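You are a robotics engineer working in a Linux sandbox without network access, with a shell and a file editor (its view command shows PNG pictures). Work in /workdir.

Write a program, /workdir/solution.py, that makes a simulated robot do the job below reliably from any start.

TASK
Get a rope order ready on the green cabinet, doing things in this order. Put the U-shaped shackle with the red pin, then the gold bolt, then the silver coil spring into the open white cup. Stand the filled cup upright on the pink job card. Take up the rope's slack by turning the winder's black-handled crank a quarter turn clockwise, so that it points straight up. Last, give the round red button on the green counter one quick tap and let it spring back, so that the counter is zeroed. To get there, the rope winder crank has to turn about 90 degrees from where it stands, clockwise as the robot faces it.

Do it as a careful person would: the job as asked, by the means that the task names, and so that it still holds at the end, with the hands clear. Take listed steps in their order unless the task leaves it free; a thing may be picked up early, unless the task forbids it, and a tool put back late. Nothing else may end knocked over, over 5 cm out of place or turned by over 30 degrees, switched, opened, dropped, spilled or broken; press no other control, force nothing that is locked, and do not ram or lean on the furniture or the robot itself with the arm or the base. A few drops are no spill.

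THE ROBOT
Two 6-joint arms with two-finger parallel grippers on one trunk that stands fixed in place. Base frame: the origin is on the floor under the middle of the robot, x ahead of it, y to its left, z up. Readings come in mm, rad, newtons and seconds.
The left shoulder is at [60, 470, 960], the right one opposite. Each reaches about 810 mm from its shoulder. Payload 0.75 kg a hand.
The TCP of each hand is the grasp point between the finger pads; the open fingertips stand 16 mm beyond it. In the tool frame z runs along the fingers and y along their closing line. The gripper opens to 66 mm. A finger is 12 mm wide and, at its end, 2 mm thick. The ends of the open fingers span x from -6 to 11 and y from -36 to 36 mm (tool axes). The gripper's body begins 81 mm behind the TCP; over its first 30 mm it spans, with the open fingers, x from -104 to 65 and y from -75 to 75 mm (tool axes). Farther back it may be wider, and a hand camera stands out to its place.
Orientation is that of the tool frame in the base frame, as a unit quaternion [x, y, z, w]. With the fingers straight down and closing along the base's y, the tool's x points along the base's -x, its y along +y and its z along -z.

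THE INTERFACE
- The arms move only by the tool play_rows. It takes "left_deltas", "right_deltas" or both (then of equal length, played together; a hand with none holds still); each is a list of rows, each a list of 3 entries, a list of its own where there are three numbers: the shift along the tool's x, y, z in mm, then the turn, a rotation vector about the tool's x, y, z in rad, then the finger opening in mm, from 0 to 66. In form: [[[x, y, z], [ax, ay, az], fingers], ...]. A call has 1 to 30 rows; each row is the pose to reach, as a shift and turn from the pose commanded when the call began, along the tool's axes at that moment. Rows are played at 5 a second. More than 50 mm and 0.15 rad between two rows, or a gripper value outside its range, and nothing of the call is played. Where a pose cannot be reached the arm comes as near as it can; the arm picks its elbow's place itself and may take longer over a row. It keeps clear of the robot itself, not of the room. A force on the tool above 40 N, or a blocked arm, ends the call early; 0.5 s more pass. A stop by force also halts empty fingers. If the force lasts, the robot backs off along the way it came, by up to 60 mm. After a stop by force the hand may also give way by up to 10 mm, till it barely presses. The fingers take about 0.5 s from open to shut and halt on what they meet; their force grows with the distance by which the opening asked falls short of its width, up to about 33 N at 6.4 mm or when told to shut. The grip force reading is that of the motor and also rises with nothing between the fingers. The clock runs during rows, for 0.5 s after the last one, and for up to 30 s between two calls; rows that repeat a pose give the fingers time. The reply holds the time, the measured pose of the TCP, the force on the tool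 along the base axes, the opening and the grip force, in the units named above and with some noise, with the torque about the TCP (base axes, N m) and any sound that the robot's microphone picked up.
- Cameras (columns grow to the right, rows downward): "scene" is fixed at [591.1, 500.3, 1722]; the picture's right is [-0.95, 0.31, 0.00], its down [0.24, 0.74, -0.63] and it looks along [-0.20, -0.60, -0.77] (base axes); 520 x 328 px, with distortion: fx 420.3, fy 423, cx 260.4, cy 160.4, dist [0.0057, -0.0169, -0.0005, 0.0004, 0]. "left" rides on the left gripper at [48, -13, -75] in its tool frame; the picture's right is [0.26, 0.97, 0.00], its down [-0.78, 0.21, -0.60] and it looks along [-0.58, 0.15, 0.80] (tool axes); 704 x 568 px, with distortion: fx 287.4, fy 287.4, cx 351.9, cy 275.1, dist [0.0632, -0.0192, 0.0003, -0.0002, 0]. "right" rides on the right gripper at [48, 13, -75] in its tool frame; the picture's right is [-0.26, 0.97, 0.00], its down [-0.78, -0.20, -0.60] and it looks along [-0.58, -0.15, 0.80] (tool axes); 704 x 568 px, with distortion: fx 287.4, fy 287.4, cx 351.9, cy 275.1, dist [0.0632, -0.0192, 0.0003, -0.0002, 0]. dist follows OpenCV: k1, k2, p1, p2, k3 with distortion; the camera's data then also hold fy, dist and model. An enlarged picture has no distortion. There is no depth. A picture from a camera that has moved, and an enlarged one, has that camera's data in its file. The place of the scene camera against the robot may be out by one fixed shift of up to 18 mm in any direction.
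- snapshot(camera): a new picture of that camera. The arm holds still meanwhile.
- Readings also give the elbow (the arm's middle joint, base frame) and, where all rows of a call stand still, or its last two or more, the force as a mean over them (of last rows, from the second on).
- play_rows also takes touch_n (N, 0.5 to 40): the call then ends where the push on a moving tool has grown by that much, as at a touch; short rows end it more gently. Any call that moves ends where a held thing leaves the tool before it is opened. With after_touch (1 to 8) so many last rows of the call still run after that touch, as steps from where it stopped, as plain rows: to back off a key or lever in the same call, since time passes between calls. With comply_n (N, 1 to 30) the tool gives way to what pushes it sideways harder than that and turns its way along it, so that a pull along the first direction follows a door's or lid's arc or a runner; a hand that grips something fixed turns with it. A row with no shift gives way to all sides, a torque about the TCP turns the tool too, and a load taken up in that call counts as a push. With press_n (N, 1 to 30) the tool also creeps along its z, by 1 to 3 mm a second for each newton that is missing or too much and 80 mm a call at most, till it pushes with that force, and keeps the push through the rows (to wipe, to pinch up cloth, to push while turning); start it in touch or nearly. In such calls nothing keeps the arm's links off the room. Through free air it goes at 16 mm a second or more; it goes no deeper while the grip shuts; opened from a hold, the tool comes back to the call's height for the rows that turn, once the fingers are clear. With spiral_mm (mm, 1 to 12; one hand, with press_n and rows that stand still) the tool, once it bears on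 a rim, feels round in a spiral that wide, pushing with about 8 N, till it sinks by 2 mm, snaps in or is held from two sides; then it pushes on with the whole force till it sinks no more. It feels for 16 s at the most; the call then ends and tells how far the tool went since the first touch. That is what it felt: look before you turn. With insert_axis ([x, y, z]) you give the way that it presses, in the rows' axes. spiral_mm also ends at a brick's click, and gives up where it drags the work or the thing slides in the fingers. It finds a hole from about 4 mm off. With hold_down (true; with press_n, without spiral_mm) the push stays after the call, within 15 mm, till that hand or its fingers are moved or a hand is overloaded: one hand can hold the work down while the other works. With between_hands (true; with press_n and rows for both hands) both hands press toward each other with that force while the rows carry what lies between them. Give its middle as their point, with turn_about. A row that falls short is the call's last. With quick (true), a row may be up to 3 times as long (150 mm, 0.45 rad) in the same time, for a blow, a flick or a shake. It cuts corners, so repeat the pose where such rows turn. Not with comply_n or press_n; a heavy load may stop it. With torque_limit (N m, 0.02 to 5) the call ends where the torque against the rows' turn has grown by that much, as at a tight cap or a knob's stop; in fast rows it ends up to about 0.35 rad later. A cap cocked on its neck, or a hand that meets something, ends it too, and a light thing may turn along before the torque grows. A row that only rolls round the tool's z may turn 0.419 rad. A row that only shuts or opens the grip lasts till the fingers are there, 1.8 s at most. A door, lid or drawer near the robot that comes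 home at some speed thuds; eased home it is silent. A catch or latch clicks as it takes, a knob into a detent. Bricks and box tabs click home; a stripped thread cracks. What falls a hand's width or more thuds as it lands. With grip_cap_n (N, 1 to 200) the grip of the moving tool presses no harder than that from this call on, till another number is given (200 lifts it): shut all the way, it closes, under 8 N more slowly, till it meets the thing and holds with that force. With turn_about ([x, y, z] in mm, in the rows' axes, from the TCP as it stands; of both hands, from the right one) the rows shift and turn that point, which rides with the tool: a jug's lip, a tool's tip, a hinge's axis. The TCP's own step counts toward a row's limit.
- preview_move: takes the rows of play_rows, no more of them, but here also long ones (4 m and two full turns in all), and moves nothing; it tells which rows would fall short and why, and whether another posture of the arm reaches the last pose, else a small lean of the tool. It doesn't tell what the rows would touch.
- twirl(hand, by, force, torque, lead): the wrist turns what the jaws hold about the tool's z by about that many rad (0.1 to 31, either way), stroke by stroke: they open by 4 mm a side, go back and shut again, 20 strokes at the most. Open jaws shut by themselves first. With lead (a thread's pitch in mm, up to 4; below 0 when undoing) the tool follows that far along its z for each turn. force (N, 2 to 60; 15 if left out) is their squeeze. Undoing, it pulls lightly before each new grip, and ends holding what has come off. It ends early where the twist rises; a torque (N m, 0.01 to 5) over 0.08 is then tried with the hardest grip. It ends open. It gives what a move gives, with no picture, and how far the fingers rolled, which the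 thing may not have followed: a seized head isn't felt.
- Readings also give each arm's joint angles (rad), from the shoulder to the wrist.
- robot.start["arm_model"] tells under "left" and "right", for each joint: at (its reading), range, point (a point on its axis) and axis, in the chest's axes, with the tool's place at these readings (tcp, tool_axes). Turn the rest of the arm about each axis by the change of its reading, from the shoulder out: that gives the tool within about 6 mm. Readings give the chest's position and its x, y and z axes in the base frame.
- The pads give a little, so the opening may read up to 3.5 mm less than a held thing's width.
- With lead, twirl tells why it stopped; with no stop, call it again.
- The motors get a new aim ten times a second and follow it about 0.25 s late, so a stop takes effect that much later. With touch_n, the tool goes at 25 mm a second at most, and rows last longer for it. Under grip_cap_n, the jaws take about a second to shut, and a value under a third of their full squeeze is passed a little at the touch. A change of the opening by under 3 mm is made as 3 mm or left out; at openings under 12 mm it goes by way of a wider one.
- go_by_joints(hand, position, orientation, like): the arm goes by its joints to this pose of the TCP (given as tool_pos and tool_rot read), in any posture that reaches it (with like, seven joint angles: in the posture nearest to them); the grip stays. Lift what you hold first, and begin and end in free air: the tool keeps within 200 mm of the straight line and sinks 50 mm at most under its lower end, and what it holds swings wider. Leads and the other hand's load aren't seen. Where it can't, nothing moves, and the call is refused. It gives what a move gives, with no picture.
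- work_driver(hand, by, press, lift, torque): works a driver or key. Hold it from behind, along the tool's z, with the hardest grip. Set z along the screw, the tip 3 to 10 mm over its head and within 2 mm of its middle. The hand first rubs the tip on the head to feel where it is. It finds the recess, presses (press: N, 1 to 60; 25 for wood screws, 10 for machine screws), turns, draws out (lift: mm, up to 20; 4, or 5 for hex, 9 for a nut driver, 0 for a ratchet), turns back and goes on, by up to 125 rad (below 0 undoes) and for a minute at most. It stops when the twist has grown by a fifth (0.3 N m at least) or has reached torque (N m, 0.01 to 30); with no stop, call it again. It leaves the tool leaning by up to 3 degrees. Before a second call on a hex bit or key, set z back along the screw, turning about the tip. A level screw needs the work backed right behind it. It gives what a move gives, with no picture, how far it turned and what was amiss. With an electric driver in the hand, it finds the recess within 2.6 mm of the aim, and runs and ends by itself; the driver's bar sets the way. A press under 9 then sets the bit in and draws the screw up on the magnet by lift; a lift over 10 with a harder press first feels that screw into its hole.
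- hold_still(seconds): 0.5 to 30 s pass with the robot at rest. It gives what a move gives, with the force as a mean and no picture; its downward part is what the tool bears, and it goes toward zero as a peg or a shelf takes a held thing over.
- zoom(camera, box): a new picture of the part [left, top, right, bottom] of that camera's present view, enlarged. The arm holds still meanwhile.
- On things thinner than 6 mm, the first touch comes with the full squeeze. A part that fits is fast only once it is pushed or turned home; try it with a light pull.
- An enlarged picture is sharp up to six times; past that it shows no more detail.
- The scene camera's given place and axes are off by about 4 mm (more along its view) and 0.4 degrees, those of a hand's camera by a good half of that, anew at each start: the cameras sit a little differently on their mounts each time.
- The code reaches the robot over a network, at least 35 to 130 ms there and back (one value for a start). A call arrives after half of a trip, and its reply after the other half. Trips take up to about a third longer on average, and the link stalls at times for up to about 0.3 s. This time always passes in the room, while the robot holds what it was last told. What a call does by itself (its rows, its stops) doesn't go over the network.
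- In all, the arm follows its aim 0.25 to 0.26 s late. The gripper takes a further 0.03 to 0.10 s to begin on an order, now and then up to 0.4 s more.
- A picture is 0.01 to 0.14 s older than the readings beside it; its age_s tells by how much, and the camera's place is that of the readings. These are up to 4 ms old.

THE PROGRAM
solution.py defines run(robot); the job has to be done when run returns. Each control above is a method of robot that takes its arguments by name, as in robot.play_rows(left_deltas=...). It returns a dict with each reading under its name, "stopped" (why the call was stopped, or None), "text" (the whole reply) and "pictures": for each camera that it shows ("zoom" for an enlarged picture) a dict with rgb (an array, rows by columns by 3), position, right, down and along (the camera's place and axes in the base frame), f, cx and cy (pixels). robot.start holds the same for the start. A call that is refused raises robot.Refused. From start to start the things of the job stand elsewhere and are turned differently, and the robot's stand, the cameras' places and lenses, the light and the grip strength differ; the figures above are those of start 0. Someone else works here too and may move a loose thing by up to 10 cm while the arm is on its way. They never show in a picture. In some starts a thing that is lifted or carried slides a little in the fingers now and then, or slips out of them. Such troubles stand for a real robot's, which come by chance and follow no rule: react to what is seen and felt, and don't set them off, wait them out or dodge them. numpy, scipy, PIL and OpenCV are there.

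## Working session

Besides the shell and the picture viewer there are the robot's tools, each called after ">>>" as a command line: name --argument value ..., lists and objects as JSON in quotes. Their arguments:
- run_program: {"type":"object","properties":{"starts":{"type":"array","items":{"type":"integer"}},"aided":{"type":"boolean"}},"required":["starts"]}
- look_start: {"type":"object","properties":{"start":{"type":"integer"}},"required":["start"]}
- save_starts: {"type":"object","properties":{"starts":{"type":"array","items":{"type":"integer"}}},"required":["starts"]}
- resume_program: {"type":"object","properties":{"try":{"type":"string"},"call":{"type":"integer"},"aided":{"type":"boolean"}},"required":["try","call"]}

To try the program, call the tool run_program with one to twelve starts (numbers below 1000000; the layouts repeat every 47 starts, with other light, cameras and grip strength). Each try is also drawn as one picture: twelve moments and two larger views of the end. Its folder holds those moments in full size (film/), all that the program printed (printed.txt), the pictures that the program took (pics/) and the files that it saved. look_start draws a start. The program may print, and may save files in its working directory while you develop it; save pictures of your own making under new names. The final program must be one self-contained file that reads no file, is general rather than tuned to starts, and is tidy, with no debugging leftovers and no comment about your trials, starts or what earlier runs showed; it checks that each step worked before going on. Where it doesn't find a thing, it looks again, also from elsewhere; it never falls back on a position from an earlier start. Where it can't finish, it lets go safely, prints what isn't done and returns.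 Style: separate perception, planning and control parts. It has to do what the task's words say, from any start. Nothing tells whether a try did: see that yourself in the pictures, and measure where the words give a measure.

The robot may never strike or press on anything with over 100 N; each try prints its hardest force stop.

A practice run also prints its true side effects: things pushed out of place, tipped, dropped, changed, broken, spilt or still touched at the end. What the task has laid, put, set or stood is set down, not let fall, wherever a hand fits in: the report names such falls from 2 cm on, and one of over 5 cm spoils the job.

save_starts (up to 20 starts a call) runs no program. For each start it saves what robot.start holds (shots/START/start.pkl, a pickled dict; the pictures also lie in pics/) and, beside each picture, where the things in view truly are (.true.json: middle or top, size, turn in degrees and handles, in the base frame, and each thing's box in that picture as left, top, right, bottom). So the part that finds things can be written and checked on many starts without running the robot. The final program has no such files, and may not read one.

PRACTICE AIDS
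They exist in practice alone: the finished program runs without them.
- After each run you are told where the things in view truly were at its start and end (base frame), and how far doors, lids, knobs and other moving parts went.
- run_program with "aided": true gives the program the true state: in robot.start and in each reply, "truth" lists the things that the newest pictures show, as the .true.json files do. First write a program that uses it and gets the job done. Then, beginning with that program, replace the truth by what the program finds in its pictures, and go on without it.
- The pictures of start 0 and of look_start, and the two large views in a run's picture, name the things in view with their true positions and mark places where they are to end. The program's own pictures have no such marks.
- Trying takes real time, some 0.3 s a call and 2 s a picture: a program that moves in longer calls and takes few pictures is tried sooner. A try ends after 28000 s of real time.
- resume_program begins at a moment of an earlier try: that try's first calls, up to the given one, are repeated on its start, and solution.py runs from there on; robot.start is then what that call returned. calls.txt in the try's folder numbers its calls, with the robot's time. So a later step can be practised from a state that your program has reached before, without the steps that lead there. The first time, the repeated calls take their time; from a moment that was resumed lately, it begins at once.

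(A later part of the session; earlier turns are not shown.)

View /workdir/view/a.png

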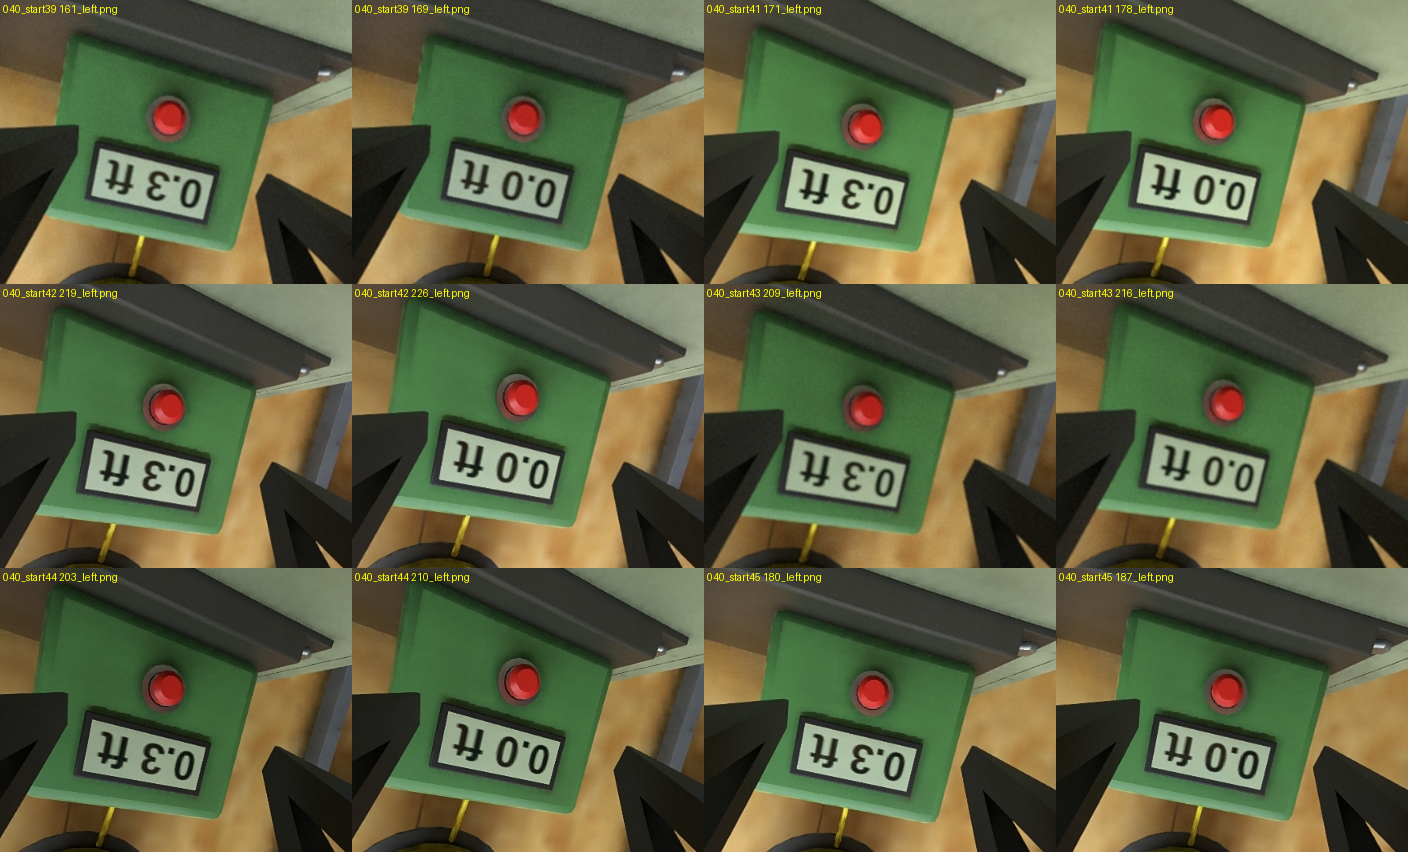

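```bash
cd /workdir; rm -rf /tmp/src_v4; cp -r src /tmp/src_v4; dev/build.sh final; python -m pyflakes solution.py 2>&1 | head; grep -n "open(\|pickle\|truth\|import " solution.py; cat src/10_model.py src/20_calib.py
```

```text
python3.13: No module named pyflakes
6:from dataclasses import dataclass
8:import cv2
9:import numpy as np
10:from scipy import ndimage
11:from scipy.spatial.transform import Rotation
# ======================================================================================
# Shapes of the station and of the robot
# ======================================================================================
TOP = 880.0
CABINET = Box((-170, 220), (-440, 320), (0, TOP))
PLATE = Box((-20, 160), (-80, 250), (TOP, 900))
FLANGES = Box((-20, 160), (-100, 270), (TOP, 884))
COUNTER = Box((0, 100), (120, 250), (900, 1010))
BUTTON = np.array([-15.0, 185.0, 935.0])
PIVOT = np.array([0.0, 0.0, 1050.0])
CRANK_RADIUS = 70.0
WINDER = [
    COUNTER,
    Box((135, 160), (-25, 25), (900, 1080)),            # post
    Rod((12, 0, 1050), (128, 0, 1050), 50),             # drum
    Rod((-8, 0, 1050), (12, 0, 1050), 15),              # hub
    Rod((58, 190, 1180), (162, 190, 1180), 102),        # reel
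    Rod((60, 0, 1003), (60, 130, 1003), 8),             # rope
]
SURROUNDINGS = [
    Box((230, 600), (-2000, 2000), (0, 2500)),          # wall
    Box((-220, 230), (-1500, -480), (0, 905)),          # cabinet on the right
    Box((-120, 230), (-1500, -555), (0, 965)),          # bins on it
    Box((55, 230), (-1500, -510), (1185, 1700)),        # organiser on the wall
    Box((-195, -145), (515, 565), (0, 2000)),           # shelf on the left: post, lower and upper boards
    Box((-195, 230), (530, 1500), (0, 1005)),
    Box((-195, 230), (530, 1500), (1365, 2000)),
]

# Cross-sections of a finger along the tool's z: z, x from, x to, inner and outer y beyond the opening.
FINGER = np.array([[16, -2, 10, 0, 2], [-20, -15, 17, 3, 17], [-40, -21, 20, 5, 24],
                   [-48, -23, 28, 6, 25], [-58, -24, 28, 6, 25], [-78, -20, 20, 6, 25]], float)
TIP = np.array([4.0, 0.0, 16.0])
TIP_CORNER = np.array([8.6, 0.5, 16.0])
WIDE_OPEN = 66.0


def finger_corners(section, side, opening):
    z, *xs, inner, outer = section
    return grid(xs, side * (opening / 2 + np.array([inner, outer])), [z])


class Kinematics:
    """One arm in closed form: yaw, shoulder, elbow and a spherical wrist, upright at zero."""
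    JOINTS = [0, 1, 3, 4, 5, 6]

    def __init__(self, model, chest):
        points = np.array(model['point'], float) + chest
        self.shoulder, elbow, wrist = points[[1, 3, 5]]
        self.upper, self.fore = norm(elbow - self.shoulder), norm(wrist - elbow)
        self.hand = norm(np.array(model['tcp']) + chest - wrist)
        side = np.sign(model['axis'][0][2])
        self.signs = np.array([side, 1, 1, side, 1, side])
        self.low, self.high = np.array(model['range'], float)[self.JOINTS].T
        angles = self.angles(model['at'])
        reach = elbow - self.shoulder
        self.bend = np.arctan2(reach @ heading(angles[0]), reach[2]) - angles[1]

    def angles(self, reading):
        return np.array(reading, float)[self.JOINTS] * self.signs

    def links(self, q):
        """Elbow, wrist, TCP and the tool's axes for joint angles (..., 6)."""
        yaw = about(2, q[..., 0])
        elbow = self.shoulder + self.upper * (yaw @ about(1, q[..., 1] + self.bend))[..., 2]
        forearm = yaw @ about(1, q[..., 1] + q[..., 2])
        wrist = elbow + self.fore * forearm[..., 2]
        rot = forearm @ about(2, q[..., 3]) @ about(1, q[..., 4]) @ about(2, q[..., 5])
        return elbow, wrist, wrist + self.hand * rot[..., 2], rot

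    def forward(self, q):
        return self.links(q)[2:]

    def inverse(self, pos, rot):
        """Joint angles with the elbow up and the wrist bent down; out of reach, the arm is straight."""
        wrist = pos - self.hand * rot[..., 2] - self.shoulder
        out, span = np.hypot(wrist[..., 0], wrist[..., 1]), norm(wrist)
        cosine = (span ** 2 - self.upper ** 2 - self.fore ** 2) / (2 * self.upper * self.fore)
        fold = np.arccos(np.clip(cosine, -1, 1))
        lean = np.arctan2(out, wrist[..., 2]) - np.arctan2(self.fore * np.sin(fold),
                                                          self.upper + self.fore * np.cos(fold))
        yaw = np.arctan2(wrist[..., 1], wrist[..., 0])
        rest = np.swapaxes(about(2, yaw) @ about(1, lean + fold), -1, -2) @ rot
        return np.stack(np.broadcast_arrays(
            yaw, lean - self.bend, fold + self.bend, np.arctan2(rest[..., 1, 2], rest[..., 0, 2]),
            np.arccos(np.clip(rest[..., 2, 2], -1, 1)), np.arctan2(rest[..., 2, 1], -rest[..., 2, 0])), -1)


# ======================================================================================
# Perception: pictures, and where the cameras truly are
# ======================================================================================
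class View:
    """An undistorted picture with the pose of its camera."""
    TOP_TINT = np.array([-0.04, -0.20, np.log(165)])

    def __init__(self, picture):
        self.f, self.centre = picture['f'], np.array([picture['cx'], picture['cy']])
        lens = np.array([[self.f, 0, picture['cx']], [0, picture.get('fy', self.f), picture['cy']], [0, 0, 1]])
        ideal = np.array([[self.f, 0, picture['cx']], [0, self.f, picture['cy']], [0, 0, 1]])
        raw = np.ascontiguousarray(picture['rgb'][..., :3], np.uint8)
        self.size = raw.shape[1::-1]
        maps = cv2.initUndistortRectifyMap(lens, np.array(picture.get('dist', np.zeros(5)), float), None,
                                           ideal, self.size, cv2.CV_32FC1)
        self.rgb = cv2.remap(raw, *maps, cv2.INTER_LINEAR, borderMode=cv2.BORDER_REPLICATE).astype(np.float32)
        self.valid = (maps[0] > 1) & (maps[0] < self.size[0] - 2) & (maps[1] > 1) & (maps[1] < self.size[1] - 2)
        self.pos = np.array(picture['position'], float)
        self.rot = Rotation.from_matrix(np.array([picture[k] for k in ('right', 'down', 'along')]).T).as_matrix()
        self.tint = None

    def project(self, points):
        """Pixels of points (..., 3); those behind the camera land far outside the picture."""
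        local = (points - self.pos) @ self.rot
        return np.clip(local[..., :2] / np.maximum(local[..., 2:], 0.5) * self.f + self.centre, -2e4, 2e4)

    def rays(self, pixels):
        flat = (pixels - self.centre) / self.f
        return unit(np.concatenate([flat, np.ones(flat.shape[:-1] + (1,))], -1)) @ self.rot.T

    def sample(self, image, pixels):
        """Values of an image at pixels (rows, columns, 2), zero outside it."""
        return cv2.remap(image.astype(np.float32, copy=False), pixels.astype(np.float32), None, cv2.INTER_LINEAR)

    def cover(self, bodies, margin):
        """Mask of the pixels that convex bodies, each given by its corners, hide."""
        mask = np.zeros(self.valid.shape, np.uint8)
        for corners in bodies:
            depth = (corners - self.pos) @ self.rot[:, 2] - 5
            front, back = depth > 0, depth <= 0
            if front.any():
                share = (depth[front, None] / (depth[front, None] - depth[back]))[..., None]
                cut = corners[front, None] + share * (corners[back] - corners[front, None])
                pixels = self.project(np.vstack([corners[front], cut.reshape(-1, 3)]))
                cv2.fillConvexPoly(mask, cv2.convexHull(pixels.astype(np.int32)), 1)
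        return cv2.dilate(mask, np.ones((2 * margin + 1,) * 2, np.uint8)) > 0

    def hide_fingers(self, pos, rot, opening):
        bodies = [np.vstack([finger_corners(a, side, opening), finger_corners(b, side, opening)]) @ rot.T + pos
                  for side in (1, -1) for a, b in zip(FINGER, FINGER[1:])]
        self.valid &= ~self.cover(bodies, 14)

    def balance(self, region, usual=None):
        """Set tint: each pixel's log red/green, log blue/green and log brightness against the cabinet's top.

        The top's own three values are sought in a region, near the usual ones if there are any, and returned.
        """
        log = np.log(cv2.GaussianBlur(self.rgb, (0, 0), 0.8) + 4)
        tint = np.dstack([log[..., 0] - log[..., 1], log[..., 2] - log[..., 1], log[..., 1]])
        some = tint[region & self.valid][::5]
        some = some[some[:, 2] > np.log(70)]
        table = self.TOP_TINT if usual is None else usual
        for width in (0.11, 0.08, 0.06, 0.04) if usual is None else (0.05, 0.04):
            near = some[norm(some[:, :2] - table[:2]) < width]
            if len(near) > 300:
                table = np.median(near, 0)
        self.tint = (tint - table).astype(np.float32)
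        return table

    def table_green(self):
        red, blue, light = np.moveaxis(self.tint, -1, 0)
        return (np.hypot(red / 0.07, blue / 0.09) < 1) & (light > -0.9) & (light < 0.4)


def squared_up(view, covariance):
    """The camera's true axes, and their covariance, from lines: furniture and walls run along the base axes."""
    grey = cv2.cvtColor(view.rgb, cv2.COLOR_RGB2GRAY).astype(np.uint8)
    found = cv2.createLineSegmentDetector(cv2.LSD_REFINE_STD, 0.8, 0.6, 1.0).detect(grey)[0]
    ends = np.zeros((0, 2, 2)) if found is None else found.reshape(-1, 2, 2).astype(float)
    ends = ends[norm(ends[:, 1] - ends[:, 0]) > 18]
    if not len(ends):
        return view.rot, np.eye(3)
    red, green, blue = np.moveaxis(view.rgb, -1, 0)
    card = ndimage.binary_dilation((red > 1.2 * green) & (blue > green) & (red > 110), iterations=5)
    along = ends[:, :1] + np.linspace(0, 1, 9)[:, None] * (ends[:, 1:] - ends[:, :1])
    ends = ends[view.sample(view.valid & ~card, along).mean(1) > 0.7]
    rays, length = view.rays(ends), norm(ends[:, 1] - ends[:, 0])
    normals, sigma = unit(np.cross(rays[:, 0], rays[:, 1])), np.hypot(0.5 / length, 0.002)
    levers = np.sqrt(np.maximum(1 - unit(rays.sum(1)) ** 2, 0.03))

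    whitened = grid(*[np.linspace(-3, 3, 19)] * 3)
    turns, blur = whitened @ np.linalg.cholesky(covariance).T, np.sqrt(np.trace(covariance) / 3) / 5
    score = -2 * (whitened ** 2).sum(1)
    for normal, lever, width, votes in zip(normals, levers, np.hypot(sigma, blur), np.sqrt(length)):
        score += votes * np.exp(-0.5 * (np.abs((normal + np.cross(turns, normal)) / lever).min(1) / width) ** 2)

    turn, each = from_rotvec(turns[score.argmax()]), np.arange(len(normals))
    for slack in (1, 0.6, 0.3, 0.15, 0, 0, 0):
        turned = normals @ turn.T
        axis = np.abs(turned / levers).argmin(1)
        angle, rows = (turned / levers)[each, axis], np.cross(turned, np.eye(3)[axis]) / levers[each, axis, None]
        width = np.hypot(sigma, slack * blur)
        weight = 1 / width ** 2 / (1 + (angle / (2 * width)) ** 2) ** 2
        information = rows.T @ (weight[:, None] * rows) + np.eye(3) * 10
        turn = from_rotvec(-np.linalg.solve(information + np.linalg.inv(covariance), rows.T @ (weight * angle))) @ turn
    return turn @ view.rot, np.linalg.inv(information)


# Borders of the cabinet's green top: axis across, place, side where the green is, extent, what stands there.
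BORDERS = [
    (1, CABINET.low[1], 1, (-165, 215), None),
    (1, CABINET.high[1], -1, (-165, 215), None),
    (0, CABINET.high[0], -1, (-435, 315), None),
    (0, PLATE.low[0], -1, (-98, 268), PLATE),
    (1, FLANGES.low[1], -1, (-17, 157), FLANGES),
    (1, FLANGES.high[1], 1, (-17, 157), FLANGES),
]


def strongest_steps(view, pixels, across, inside, usable, reach):
    """For each pixel, how far along `across` the nearest sharp step into the mask `inside` lies (nan: none)."""
    offsets = np.arange(-60, 61)
    strips = pixels[:, None] + offsets[:, None] * across[:, None]
    ahead, behind = [ndimage.correlate1d(view.sample(inside, strips), k / k.sum(), mode='nearest')
                     for k in (1.0 * (np.arange(-8, 9) > 3), 1.0 * (np.arange(-6, 7) < 0))]
    step = norm(ndimage.gaussian_filter1d(view.sample(view.rgb, strips), 1.0, axis=1, order=1))
    good = ((step == ndimage.maximum_filter1d(step, 7)) & (step > 3) & (ahead > 0.75) & (behind < 0.25)
            & (ndimage.minimum_filter1d(view.sample(usable, strips), 15) > 0.99) & (np.abs(offsets) < reach[:, None]))
    best = np.where(good, np.abs(offsets), 99).argmin(1).clip(1, len(offsets) - 2)
    each = np.arange(len(pixels))
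    before, top, after = (step[each, best + k] for k in (-1, 0, 1))
    place = offsets[best] + 0.5 * (before - after) / np.minimum(before - 2 * top + after, -1e-6)
    return np.where(good[each, best], place, np.nan)


def border_marks(view, doubt):
    """Marks on the borders of the top, sought within `doubt` mm of where they should show.

    A mark is a point and a direction of a known line, and a pixel at which that line is seen.
    """
    green = view.table_green().astype(np.float32)
    usable = (view.valid & ~view.cover([s.outline() for s in WINDER], 6)).astype(np.float32)
    marks = []
    for axis, place, side, extent, solid in BORDERS:
        from_green = (view.pos[axis] - place) * side > 0
        points = np.zeros((int(np.ptp(extent) / 3), 3))
        points[:, axis], points[:, 1 - axis] = place, np.linspace(*extent, len(points))
        points[:, 2] = TOP if from_green or not solid else solid.high[2]
        way = np.cross(np.eye(3)[axis] * side, Z)
        points = points[(view.sample(usable, view.project(points)[None])[0] > 0.99) & (norm(points - view.pos) < 560)]
        if len(points) < 12 or not (from_green or solid):
            continue
        pixels = view.project(points)
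        along = unit(view.project(points + way) - pixels)
        across = np.c_[along[:, 1], -along[:, 0]]
        scale = view.f / ((points - view.pos) @ view.rot[:, 2])
        found = strongest_steps(view, pixels, across, green, usable, 3 + doubt * scale) / scale
        agree = np.abs(found[:, None] - found) < 1.2
        run = (pixels - pixels[0]) @ along[0]
        chosen = agree[agree.sum(1).argmax()]
        for _ in range(3):
            if chosen.sum() >= 12:
                line = np.polyval(np.polyfit(run[chosen], (found * scale)[chosen], 1), run)
                chosen = np.abs(found * scale - line) < 1.0
        if chosen.sum() >= max(12, 0.5 * np.isfinite(found).sum()):
            ends = np.flatnonzero(chosen)[[chosen.sum() // 6, -1 - chosen.sum() // 6]]
            marks += [(points[i], way, pixels[i] + line[i] * across[i]) for i in ends]
    return marks


def button_marks(view, doubt):
    """Marks through the red button, if it shows whole."""
    body = Rod(BUTTON, BUTTON + 12 * X, 8)
    if (body.middle - view.pos) @ view.rot[:, 2] < 50 or view.pos[0] > BUTTON[0] - 30:
        return []
    expected = cv2.moments(cv2.convexHull(view.project(body.outline()).astype(np.float32)))
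    centre = np.array([expected['m10'], expected['m01']]) / expected['m00']
    _, labels, stats, centres = cv2.connectedComponentsWithStats((view.tint[..., 0] > 0.55).astype(np.uint8))
    edge = np.unique(labels[ndimage.binary_dilation(~view.valid, iterations=2)])
    for label in np.argsort(norm(centres - centre)):
        near = norm(centres[label] - centre) < (doubt + 3) * view.f / norm(body.middle - view.pos)
        if near and label not in edge and 0.75 < stats[label, cv2.CC_STAT_AREA] / expected['m00'] < 1.3:
            pixel = view.project(body.middle) + centres[label] - centre
            return [(body.middle, Y, pixel), (body.middle, Z, pixel)]
    return []


def fingertip_marks(view, pos, rot, opening):
    """Marks through the corners of the fingertips, in the tool frame; the tool is at pos, rot for the view."""
    marks, dark = [], np.log(view.rgb.max(2) + 20)
    for side in (1, -1):
        outline = np.array([TIP_CORNER, TIP_CORNER - 12 * X, TIP_CORNER + [7, 15, -36]]) + opening / 2 * Y
        outline[:, 1] *= side
        corner, *edges = view.project(outline @ rot.T + pos)
        first, second = unit(np.array(edges) - corner)
        share = grid(*[np.arange(-12, 13)] * 2)[:, ::-1] @ np.linalg.inv([first, second])
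        wedge = 1 / (1 + np.exp(2 * share.min(1).reshape(25, 25).astype(np.float32)))
        left, top = corner.astype(int) - 34
        match = cv2.matchTemplate(dark[top:top + 69, left:left + 69], wedge, cv2.TM_CCOEFF_NORMED)
        match = cv2.resize(match, None, fx=5, fy=5, interpolation=cv2.INTER_CUBIC)
        _, best, _, place = cv2.minMaxLoc(match)
        if best > 0.93:
            pixel = (np.array(place) - 2) / 5 + [left + 12, top + 12]
            marks += [(outline[0], X, pixel), (outline[0], Y, pixel)]
    return marks


def find_station(views):
    """Rough place of the station in the base frame, from the outline of the green top."""
    cell = 5.0
    xs, ys = np.arange(0, 1000, cell), np.arange(-950, 800, cell)
    cells = grid(xs, ys, [TOP]).reshape(len(xs), len(ys), 3)
    tx, ty = np.arange(-170, 261, cell), np.arange(-480, 361, cell)
    places = grid(tx, ty, [TOP]).reshape(len(tx), len(ty), 3)
    free = (CABINET.distance(places) <= 0) & (FLANGES.distance(places) > 0)
    template = np.where(free, np.exp(-ndimage.distance_transform_edt(free) * cell / 25), -1.5).astype(np.float32)
    score = 0
    for view in views:
        pixels = view.project(cells)
        view.balance(view.cover([grid((200, 800), (-700, 550), [TOP])], 0))
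        green = view.sample(view.table_green() & view.valid, pixels)
        score = score + cv2.matchTemplate(green, template, cv2.TM_CCORR)
    i, j = np.unravel_index(score.argmax(), score.shape)
    return np.array([xs[i] - tx[0] - 8, ys[j] - ty[0], 0.0])


class Calibration:
    """Turns an arm's readings into true poses in the station frame, learning from every picture.

    Unknowns: six joint offsets, the shift to the station frame, the camera's shift and turn on its mount.
    """
    SPREAD = np.r_[np.radians([0.8, 0.4, 0.4, 3, 3, 3]), 15, 15, 4, 2.5, 2.5, 2.5, np.radians([0.25] * 3)]

    def __init__(self, kin, q, view):
        self.kin = kin
        pos, rot = kin.forward(q)
        self.mount = (rot.T @ (view.pos - pos), rot.T @ view.rot)
        self.expected, self.state = np.zeros((2, len(self.SPREAD)))
        self.covariance = np.diag(self.SPREAD ** 2)
        self.postures, self.axes, self.marks, self.tops = [], [], [], []

    def start_at(self, station):
        """Set the station's rough place in the base frame."""
        self.expected[6:9] = self.state[6:9] = -station

    def shoulder(self):
        return self.kin.shoulder + self.state[6:9]

    def links(self, q):
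        elbow, wrist, pos, rot = self.kin.links(q + self.state[:6])
        return elbow + self.state[6:9], wrist + self.state[6:9], pos + self.state[6:9], rot

    def tool(self, q):
        return self.links(q)[2:]

    def joints(self, pos, rot):
        """The readings at which the tool truly has this pose."""
        return self.kin.inverse(pos - self.state[6:9], rot) - self.state[:6]

    def camera(self, q, states):
        """Camera poses (states, postures, ...). The tool frame stands in as one more, last posture."""
        pos, rot = self.kin.forward(q + states[:, None, :6])
        pos = np.concatenate([pos + states[:, None, 6:9], np.zeros_like(pos[:, :1])], 1)
        rot = np.concatenate([rot, np.broadcast_to(np.eye(3), rot[:, :1].shape)], 1)
        return (pos + np.einsum('spij,sj->spi', rot, self.mount[0] + states[:, 9:12]),
                rot @ (from_rotvec(states[:, 12:]) @ self.mount[1])[:, None])

    def nudged(self):
        """The state, and then the state with each unknown changed a little."""
        return self.state + np.vstack([np.zeros_like(self.SPREAD), np.diag(self.SPREAD) * 1e-4])

    def place(self, view):
        """Give a view its camera's pose and the doubt in it; returns the covariance of its shift and turn."""
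        pos, rot = (a[:, 0] for a in self.camera(view.q[None], self.nudged()))
        view.pos, view.rot = pos[0], rot[0]
        rows = np.c_[pos[1:] - pos[0], to_rotvec(rot[1:] @ rot[0].T)].T / self.SPREAD * 1e4
        covariance = rows @ self.covariance @ rows.T
        view.doubt = np.sqrt(np.linalg.eigvalsh(covariance[:3, :3])[-1])
        return covariance

    def level(self, picture, opening):
        """Learn from the fingertips and the straight lines in a picture of this arm's camera; returns its view."""
        view = View(picture)
        rot = view.rot @ self.mount[1].T
        pos = view.pos - rot @ self.mount[0]
        view.q, view.number = self.kin.inverse(pos, rot), len(self.postures)
        view.hide_fingers(pos, rot, opening)
        if opening > 60:
            self.add_marks(view, -1, fingertip_marks(view, pos, rot, opening))
        axes, covariance = squared_up(view, self.place(view)[3:, 3:] + np.eye(3) * np.radians(0.5) ** 2)
        self.postures.append(view.q)
        self.axes.append((axes, np.linalg.cholesky(np.linalg.inv(covariance + np.eye(3) * np.radians(0.12) ** 2)).T))
        self.solve()
        self.place(view)
        return view

    def anchor(self, view):
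        """Learn from the station's borders and button in a levelled view."""
        self.place(view)
        top = view.cover([CABINET.outline()[1::2]], 0) & ~view.cover([PLATE.outline(), FLANGES.outline()], 3)
        self.tops.append(view.balance(top, np.median(self.tops, 0) if len(self.tops) > 2 else None))
        doubt = 6 + 3 * view.doubt
        self.add_marks(view, view.number, border_marks(view, doubt) + button_marks(view, doubt))
        self.solve()
        self.place(view)

    def add_marks(self, view, posture, marks):
        for point, way, pixel in marks:
            sigma = 1.5 / view.f if posture < 0 else np.hypot(0.6 / view.f, 0.8 / norm(point - view.pos))
            self.marks.append((posture, point, way, view.rays(pixel) @ view.rot, sigma))

    def misfits(self, states):
        """How far all that was seen is from what these states predict, in standard deviations."""
        pos, rot = self.camera(np.array(self.postures), states)
        axes, whiten = map(np.array, zip(*self.axes))
        turns = to_rotvec((axes @ np.swapaxes(rot[:, :-1], -1, -2)).reshape(-1, 3, 3)).reshape(len(states), -1, 3)
        misfits = np.einsum('pij,spj->spi', whiten, turns).reshape(len(states), -1)
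        if not self.marks:
            return misfits
        posture, point, way, ray, sigma = map(np.array, zip(*self.marks))
        normal = unit(np.cross(point - pos[:, posture], way))
        return np.c_[misfits, np.einsum('smi,smij,mj->sm', normal, rot[:, posture], ray) / sigma]

    def solve(self):
        for tolerance in (30, 15, 8, 5, 3, 2.5, 2.5):
            misfits = self.misfits(self.nudged())
            rows, weight = (misfits[1:] - misfits[0]).T * 1e4, 1 / (1 + (misfits[0] / tolerance) ** 2) ** 2
            covariance = np.linalg.inv(rows.T @ (weight[:, None] * rows) + np.eye(len(self.state)))
            pull = rows.T @ (weight * misfits[0]) + (self.state - self.expected) / self.SPREAD
            self.state = self.state - self.SPREAD * (covariance @ pull)
        self.covariance = covariance * np.outer(self.SPREAD, self.SPREAD)
```

```bash
cd /workdir; cat src/25_things.py
```

```text
# ======================================================================================
# Perception: the loose things
# ======================================================================================
def cone(height, foot, top):
    return np.vstack([Rod((0, 0, 0), Z * 0.01, foot).outline(), Rod(Z * height, Z * (height - 0.01), top).outline()])


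@dataclass(eq=False, repr=False)
class Kind:
    """A kind of thing. Its own frame has x along it and the origin on the surface under its middle."""
    name: str
    colour: str
    outline: np.ndarray         # corners of the convex part that has this colour
    rods: tuple = ()            # its whole body: start, end, radius
    round: bool = False
    telling: float = 1.0        # the less this is, the smaller the part of it that tells it from all else


SHACKLE = Kind('shackle', 'red', Rod((-24.5, -26, 6), (-24.5, 26, 6), 5.5).outline(),
               (((-24.5, -26, 6), (-24.5, 26, 6), 6), ((-20, -17, 5), (14, -17, 5), 5),
                ((-20, 17, 5), (14, 17, 5), 5), ((14, -17, 5), (26, -6, 5), 5), ((14, 17, 5), (26, 6, 5), 5)))
BOLT = Kind('bolt', 'gold', Rod((-31, 0, 8), (31, 0, 8), 6).outline(),
            (((-32, 0, 9), (32, 0, 9), 10),))
SPRING = Kind('spring', 'silver', Rod((-26, 0, 10.5), (26, 0, 10.5), 7.5).outline(),
              (((-28, 0, 10), (28, 0, 10), 10),))
CUP = Kind('cup', 'white', cone(60, 50, 55), (((0, 0, 0), (0, 0, 60), 55),), True)
FILTER = Kind('oil filter', 'white', cone(72, 37, 35), (((0, 0, 0), (0, 0, 76), 39),), True)
CARD = Kind('card', 'pink', grid((-63.5, 63.5), (-38, 38), [1.5]), telling=0.2)
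# Errors of a thing's place: well known, to be looked at again, and no longer there.
KNOWN, DOUBTFUL, LOST = 13.0, 25.0, 100.0


@dataclass(eq=False)
class Thing:
    kind: Kind
    pos: np.ndarray
    yaw: float = 0.0
    seen: float = 1.0           # the share of it that was in view
    error: float = 0.0          # how far off its place may be

    def placed(self, points):
        return np.array(points, float) @ about(2, self.yaw).T + self.pos

    def solids(self):
        return [Rod(*self.placed([start, end]), radius) for start, end, radius in self.kind.rods]


def colour_masks(view):
    """For each colour, the pixels that have it and those that plainly do not."""
    red, blue, light = np.moveaxis(view.tint, -1, 0)
    neutral = np.abs(red - 0.03) < 0.12
    masks = {'red': (red > 0.55) & (blue < 0.25) & (blue > -0.3) & (light > -1.9),
             'gold': (red > -0.03) & (red < 0.6) & (blue < -0.22) & (light > -1.2),
             'pink': (red > 0.09) & (red < 0.6) & (red + 2 * blue > 0.62) & (blue > 0.18) & (light > -0.9)}
    masks['silver'] = neutral & ~masks['pink'] & (cv2.GaussianBlur(blue, (0, 0), 1.2) > 0.05) & (light > -1.3)
    masks = {name: (mask, ~mask) for name, mask in masks.items()}
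    masks['gold'] = (masks['gold'][0], (light < 0.12) | (blue > 0.03))
    coloured = ((np.abs(red) > 0.2) | (blue < -0.08)) & (light > -0.45) & ~masks['red'][0]
    coloured |= view.table_green() | masks['pink'][0]
    masks['white'] = (neutral & ~masks['pink'][0] & (blue > 0.07) & (light > -0.6), coloured)
    masks['pink'] = (masks['pink'][0], ~masks['white'][0])
    return masks


class Finder:
    """Finds things in a view by fitting their outlines to the pixels of their colour."""
    # By colour: the least share of the outline that has it, and of the margin that shows the top or the card.
    NEEDED = {'red': (0.7, 0.3), 'gold': (0.7, 0.35), 'silver': (0.68, 0.5), 'pink': (0.86, 0.15), 'white': (0.82, 0.1)}

    def __init__(self, view, hidden):
        self.view, self.masks = view, colour_masks(view)
        self.free = view.valid & ~view.cover([s.outline() for s in WINDER] + hidden, 3)
        self.bare = (view.cover([grid((-175, 220), (-445, 320), (TOP, TOP + 15))], 0)
                     & ~view.cover([PLATE.outline(), FLANGES.outline()], 2))
        self.ground = view.table_green() | self.masks['pink'][0]

    def evidence(self, kind, others):
        """1 where a pixel has the thing's colour, -1 where it plainly has not, else 0; and the pixels in view."""
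        in_view = self.free & ~self.view.cover([s.outline() for other in others for s in other.solids()], 2)
        own, other = self.masks[kind.colour]
        if kind.colour == 'silver':
            in_view &= self.bare
        return np.where(in_view, own * 1.0 - (other & ~own), 0).astype(np.float32), in_view

    def outline(self, thing):
        return cv2.convexHull(self.view.project(thing.placed(thing.kind.outline)).astype(np.float32))[:, 0]

    def silhouette(self, thing, image, margin=0):
        """An image's values inside the thing's outline, or in a margin round it; and the outline's area."""
        hull = self.outline(thing)
        low = np.clip(hull.min(0) - margin - 1, 0, self.view.size).astype(int)
        high = np.clip(hull.max(0) + margin + 2, 0, self.view.size).astype(int)
        window = image[low[1]:high[1], low[0]:high[0]]
        mask = np.zeros(window.shape, np.uint8)
        if mask.size:
            cv2.fillConvexPoly(mask, ((hull - low) * 8).astype(np.int32), 1, cv2.LINE_8, 3)
            if margin:
                mask = cv2.dilate(mask, np.ones((2 * margin + 1,) * 2, np.uint8)) - mask
        return window[mask > 0], max(cv2.contourArea(hull), 1)

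    def seeds(self, kind, evidence):
        """The places on the top that show most of the colour."""
        xs, ys = np.arange(-177, 205, 3.0), np.arange(-447, 316, 3.0)
        cells = grid(xs, ys, [TOP + kind.outline[:, 2].mean()]).reshape(len(xs), len(ys), 3)
        width = np.ptp(kind.outline[:, :2], axis=0).min() / 3
        shown = self.view.sample(evidence > 0, self.view.project(cells))
        score = cv2.GaussianBlur(shown, (0, 0), 0.4 * width) - 0.6 * cv2.GaussianBlur(shown, (0, 0), width)
        peaks = (score == ndimage.maximum_filter(score, int(width) + 9)) & (score > 0.12)
        return cells[peaks][np.argsort(-score[peaks])[:5]]

    def fit(self, kind, seed, yaws, evidence):
        """The thing's best fitting pose near a seed, beginning with the best of these yaws."""
        middle = kind.outline.mean(0) * [1, 1, 0]

        def posed(p):
            return Thing(kind, at_height(p, TOP) - about(2, p[2] / 30) @ middle, p[2] / 30)

        def score(p):
            return self.silhouette(posed(p), evidence)[0].sum()

        pose = max((np.r_[seed[:2], 30 * yaw] for yaw in yaws), key=score)
        ways = [way for way in grid((-1, 0, 1), (-1, 0, 1), [0] if kind.round else (-1, 0, 1)) if 0 < way @ way < 3]
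        best = score(pose)
        for step in (8, 4, 2, 1, 0.5):
            for _ in range(8):
                scores = [score(pose + step * way) for way in ways]
                if max(scores) <= best:
                    break
                pose, best = pose + step * ways[np.argmax(scores)], max(scores)
        return self.turn_shackle(posed(pose)) if kind is SHACKLE else posed(pose)

    def turn_shackle(self, shackle):
        """Choose the side of the pin on which the silver bow lies."""
        other = Thing(SHACKLE, shackle.placed([-49, 0, 0]), shackle.yaw + np.pi)
        bow = np.vstack([np.linspace(start, end, 12) for start, end, _ in SHACKLE.rods[1:]])
        silver = np.where(self.free, (self.masks['silver'][0] & self.bare) * 2 - 1, 0)
        shown = [self.view.sample(silver, self.view.project(t.placed(bow))[None]).sum() for t in (shackle, other)]
        return other if shown[1] > shown[0] else shackle

    def support(self, thing, evidence):
        """The share of the outline that shows as an edge of the colour, in the direction where it is least."""
        hull = self.outline(thing)
        hull = np.vstack([hull, hull[:1]])
        run = np.r_[0, np.cumsum(norm(np.diff(hull, axis=0)))]
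        points = np.stack([np.interp(np.linspace(0, run[-1], 81), run, c) for c in hull.T], 1)
        middles, normals = (points[1:] + points[:-1]) / 2, unit(np.diff(points, axis=0)) @ [[0, -1], [1, 0]]
        inner, outer = self.view.sample(evidence, middles + (3 + run[-1] / 150) * np.stack([-normals, normals]))
        normals = normals[(inner > 0) & (outer < 0)]
        return np.linalg.eigvalsh(normals.T @ normals / len(middles))[0]

    def rate(self, thing, evidence, in_view):
        """How well a fitted thing matches, 0 for not at all. Also sets how much of it is seen, and its error."""
        inside, area = self.silhouette(thing, evidence)
        margin = int(np.sqrt(area) / 6) + 3
        around, ground = (self.silhouette(thing, image, margin)[0] for image in (evidence, self.ground))
        hits, ray = (inside > 0).sum(), self.view.pos - thing.pos
        thing.seen = min(self.silhouette(thing, in_view)[0].sum() / area, 1)
        blur = ray @ ray / ray[2] / 150
        thing.error = blur + self.view.doubt + 4 * (1 - thing.seen) + 0.2 / max(self.support(thing, evidence), 0.005)
        if hits < max(50, 0.4 * thing.seen * area) or thing.seen < 0.2 * thing.kind.telling or not 0 < blur < 9:
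            return 0
        fill, spill = hits / np.count_nonzero(inside), (around > 0).sum() / max(np.count_nonzero(around), 1)
        enough = np.greater((fill, ground.mean()), self.NEEDED[thing.kind.colour]).all()
        return (fill - 2 * spill) * np.sqrt(thing.seen) * (enough and spill < 0.16 and CABINET.distance(thing.pos) < 5)

    def find(self, kind, others, hint=None):
        """The best match for a kind of thing, or None. `others` are the known things, `hint` is its last pose."""
        evidence, in_view = self.evidence(kind, others)
        yaws = [0] if kind.round else np.arange(0, np.pi, 0.3)
        things = [self.fit(kind, seed, yaws, evidence) for seed in self.seeds(kind, evidence)]
        if hint and things:
            things.append(self.fit(kind, hint.placed(kind.outline.mean(0)), [hint.yaw], evidence))
        unmoved = [hint is not None and norm(thing.pos - hint.pos) < 15 for thing in things]
        rates = [self.rate(thing, evidence, in_view) * (1 + 0.3 * same) for thing, same in zip(things, unmoved)]
        return things[np.argmax(rates)] if any(rates) else None

    def rules_out(self, thing, others):
        """Whether the place of a thing is plainly in view, and empty."""
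        inside, area = self.silhouette(thing, self.evidence(thing.kind, others)[0])
        return (inside < 0).sum() > 0.6 * area > 100 and thing.error < 6


def find_in_cup(view, kind, cup):
    """A part as it lies in the cup, found by its colour or, the spring, by its coils; None if it does not show."""
    steps, under = np.arange(-60, 60, 0.5), 5 if kind is SHACKLE else 11
    places = (cup.pos + grid(steps, steps, [under + kind.outline[:, 2].mean()])).reshape(len(steps), len(steps), 3)
    pixels, opening = view.project(places), Rod(cup.pos + 59 * Z, cup.pos + 60 * Z, 48)
    mouth = view.sample(view.valid & view.cover([opening.outline()], 0), pixels) > 0.99
    red, blue, light = np.moveaxis(view.sample(view.tint, pixels), -1, 0)
    if kind is SPRING:
        plain = ndimage.binary_erosion(mouth & (red < 0.3) & (blue > -0.2), iterations=3)
        uneven = np.abs(light - cv2.GaussianBlur(light, (0, 0), 3)) > 0.06
        ripples = ndimage.gaussian_filter(1.0 * (plain & uneven), 13)
        blobs = ndimage.label(ripples > 0.65 * ripples.max())[0]
        own = (blobs == blobs.flat[ripples.argmax()]) & (ripples.max() > 0.42)
    else:
        own = (red > 0.55) & (blue > -0.3) if kind is SHACKLE else (red > 0) & (red < 0.7) & (blue < -0.45)
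        own &= mouth & (light > -1.9)
    if np.count_nonzero(own) < 400:
        return None
    middle, along = places[own].mean(0), np.linalg.eigh(np.cov(places[own].T))[1][:, -1]
    if kind is SHACKLE:
        along = np.cross(along, Z) * np.sign(np.cross(along, Z) @ (cup.pos - middle))
    yaw = np.arctan2(along[1], along[0])
    return Thing(kind, middle - about(2, yaw) @ kind.outline.mean(0), yaw)


def counter_zeros(view):
    """How many noughts the counter shows: each encloses a tall hole. It reads zero with two."""
    ys, zs = np.arange(222, 150, -0.5), np.arange(989, 959, -0.5)
    display = view.sample(view.rgb[..., 1], view.project(grid([-2], ys, zs).reshape(len(ys), len(zs), 3)))
    holes = ndimage.find_objects(ndimage.label(display > np.percentile(display, [5, 70]).mean())[0])
    return sum(10 < (up.stop - up.start) / 2 < 18 and (across.stop - across.start) / 2 < 10 for across, up in holes)


def crank_angle(view, expected):
    """The angle, near the expected one, at which the crank's black handle shows; or None."""
    def contrast(angle):
        handle = [crank_solids(angle)[1].outline()]
        inside, around = view.cover(handle, 0), view.cover(handle, 7)
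        if not inside.any() or view.valid[inside].mean() < 0.8:
            return 0
        return light[around & ~inside & view.valid].mean() - light[inside & view.valid].mean()

    light = np.clip(view.tint[..., 2], -1.4, -0.1)
    candidates = expected + np.radians(np.arange(-30, 31))
    contrasts = [contrast(angle) for angle in candidates]
    return candidates[np.argmax(contrasts)] if max(contrasts) > 0.4 else None


def crank_solids(angle):
    """The crank's arm and its handle. The angle is 0 with the handle on the left and grows clockwise."""
    end = PIVOT + CRANK_RADIUS * about(0, angle) @ Y
    return [Rod(PIVOT - 4 * X, end - 4 * X, 9), Rod(end - 80 * X, end - 10 * X, 11)]


class World:
    """What is known of the crank and of the things that lie on the top."""

    def __init__(self):
        self.lying = [CUP, FILTER, SHACKLE, BOLT, CARD, SPRING]
        self.things, self.in_sight = {}, set()
        self.crank = 0.0

    def others(self, *kinds):
        return [thing for kind, thing in self.things.items() if kind not in kinds and thing.error < LOST]

    def solids(self, *without):
        fixed = [FLANGES, PLATE] + WINDER + SURROUNDINGS + ([] if 'crank' in without else crank_solids(self.crank))
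        return fixed + [solid for thing in self.others(*without) for solid in thing.solids()]

    def remove(self, kind):
        """A thing no longer lies on the top."""
        self.lying.remove(kind)
        del self.things[kind]

    def add(self, kind, place):
        """A thing has come to lie about here."""
        self.lying.insert(0 if kind is CUP else len(self.lying), kind)
        self.things[kind] = Thing(kind, at_height(place, TOP), error=DOUBTFUL)

    def update(self, view, hidden):
        """Take in a view; `hidden` holds the corners of what the hand carries."""
        finder = Finder(view, hidden + [solid.outline() for solid in crank_solids(self.crank)])
        self.in_sight = set()
        for kind in self.lying:
            old = self.things.get(kind)
            new = finder.find(kind, self.others(kind), old)
            if old and new and old.error < LOST and norm(new.pos - old.pos) < old.error + new.error + 2:
                self.things[kind] = new if new.error < 1.5 * old.error + 1 else old
            elif new and new.seen > kind.telling * (0.55 if old else 0.75):
                self.things[kind] = new
            else:
                if old and finder.rules_out(old, self.others(kind)):
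                    old.error = LOST
                continue
            self.in_sight.add(kind)
```

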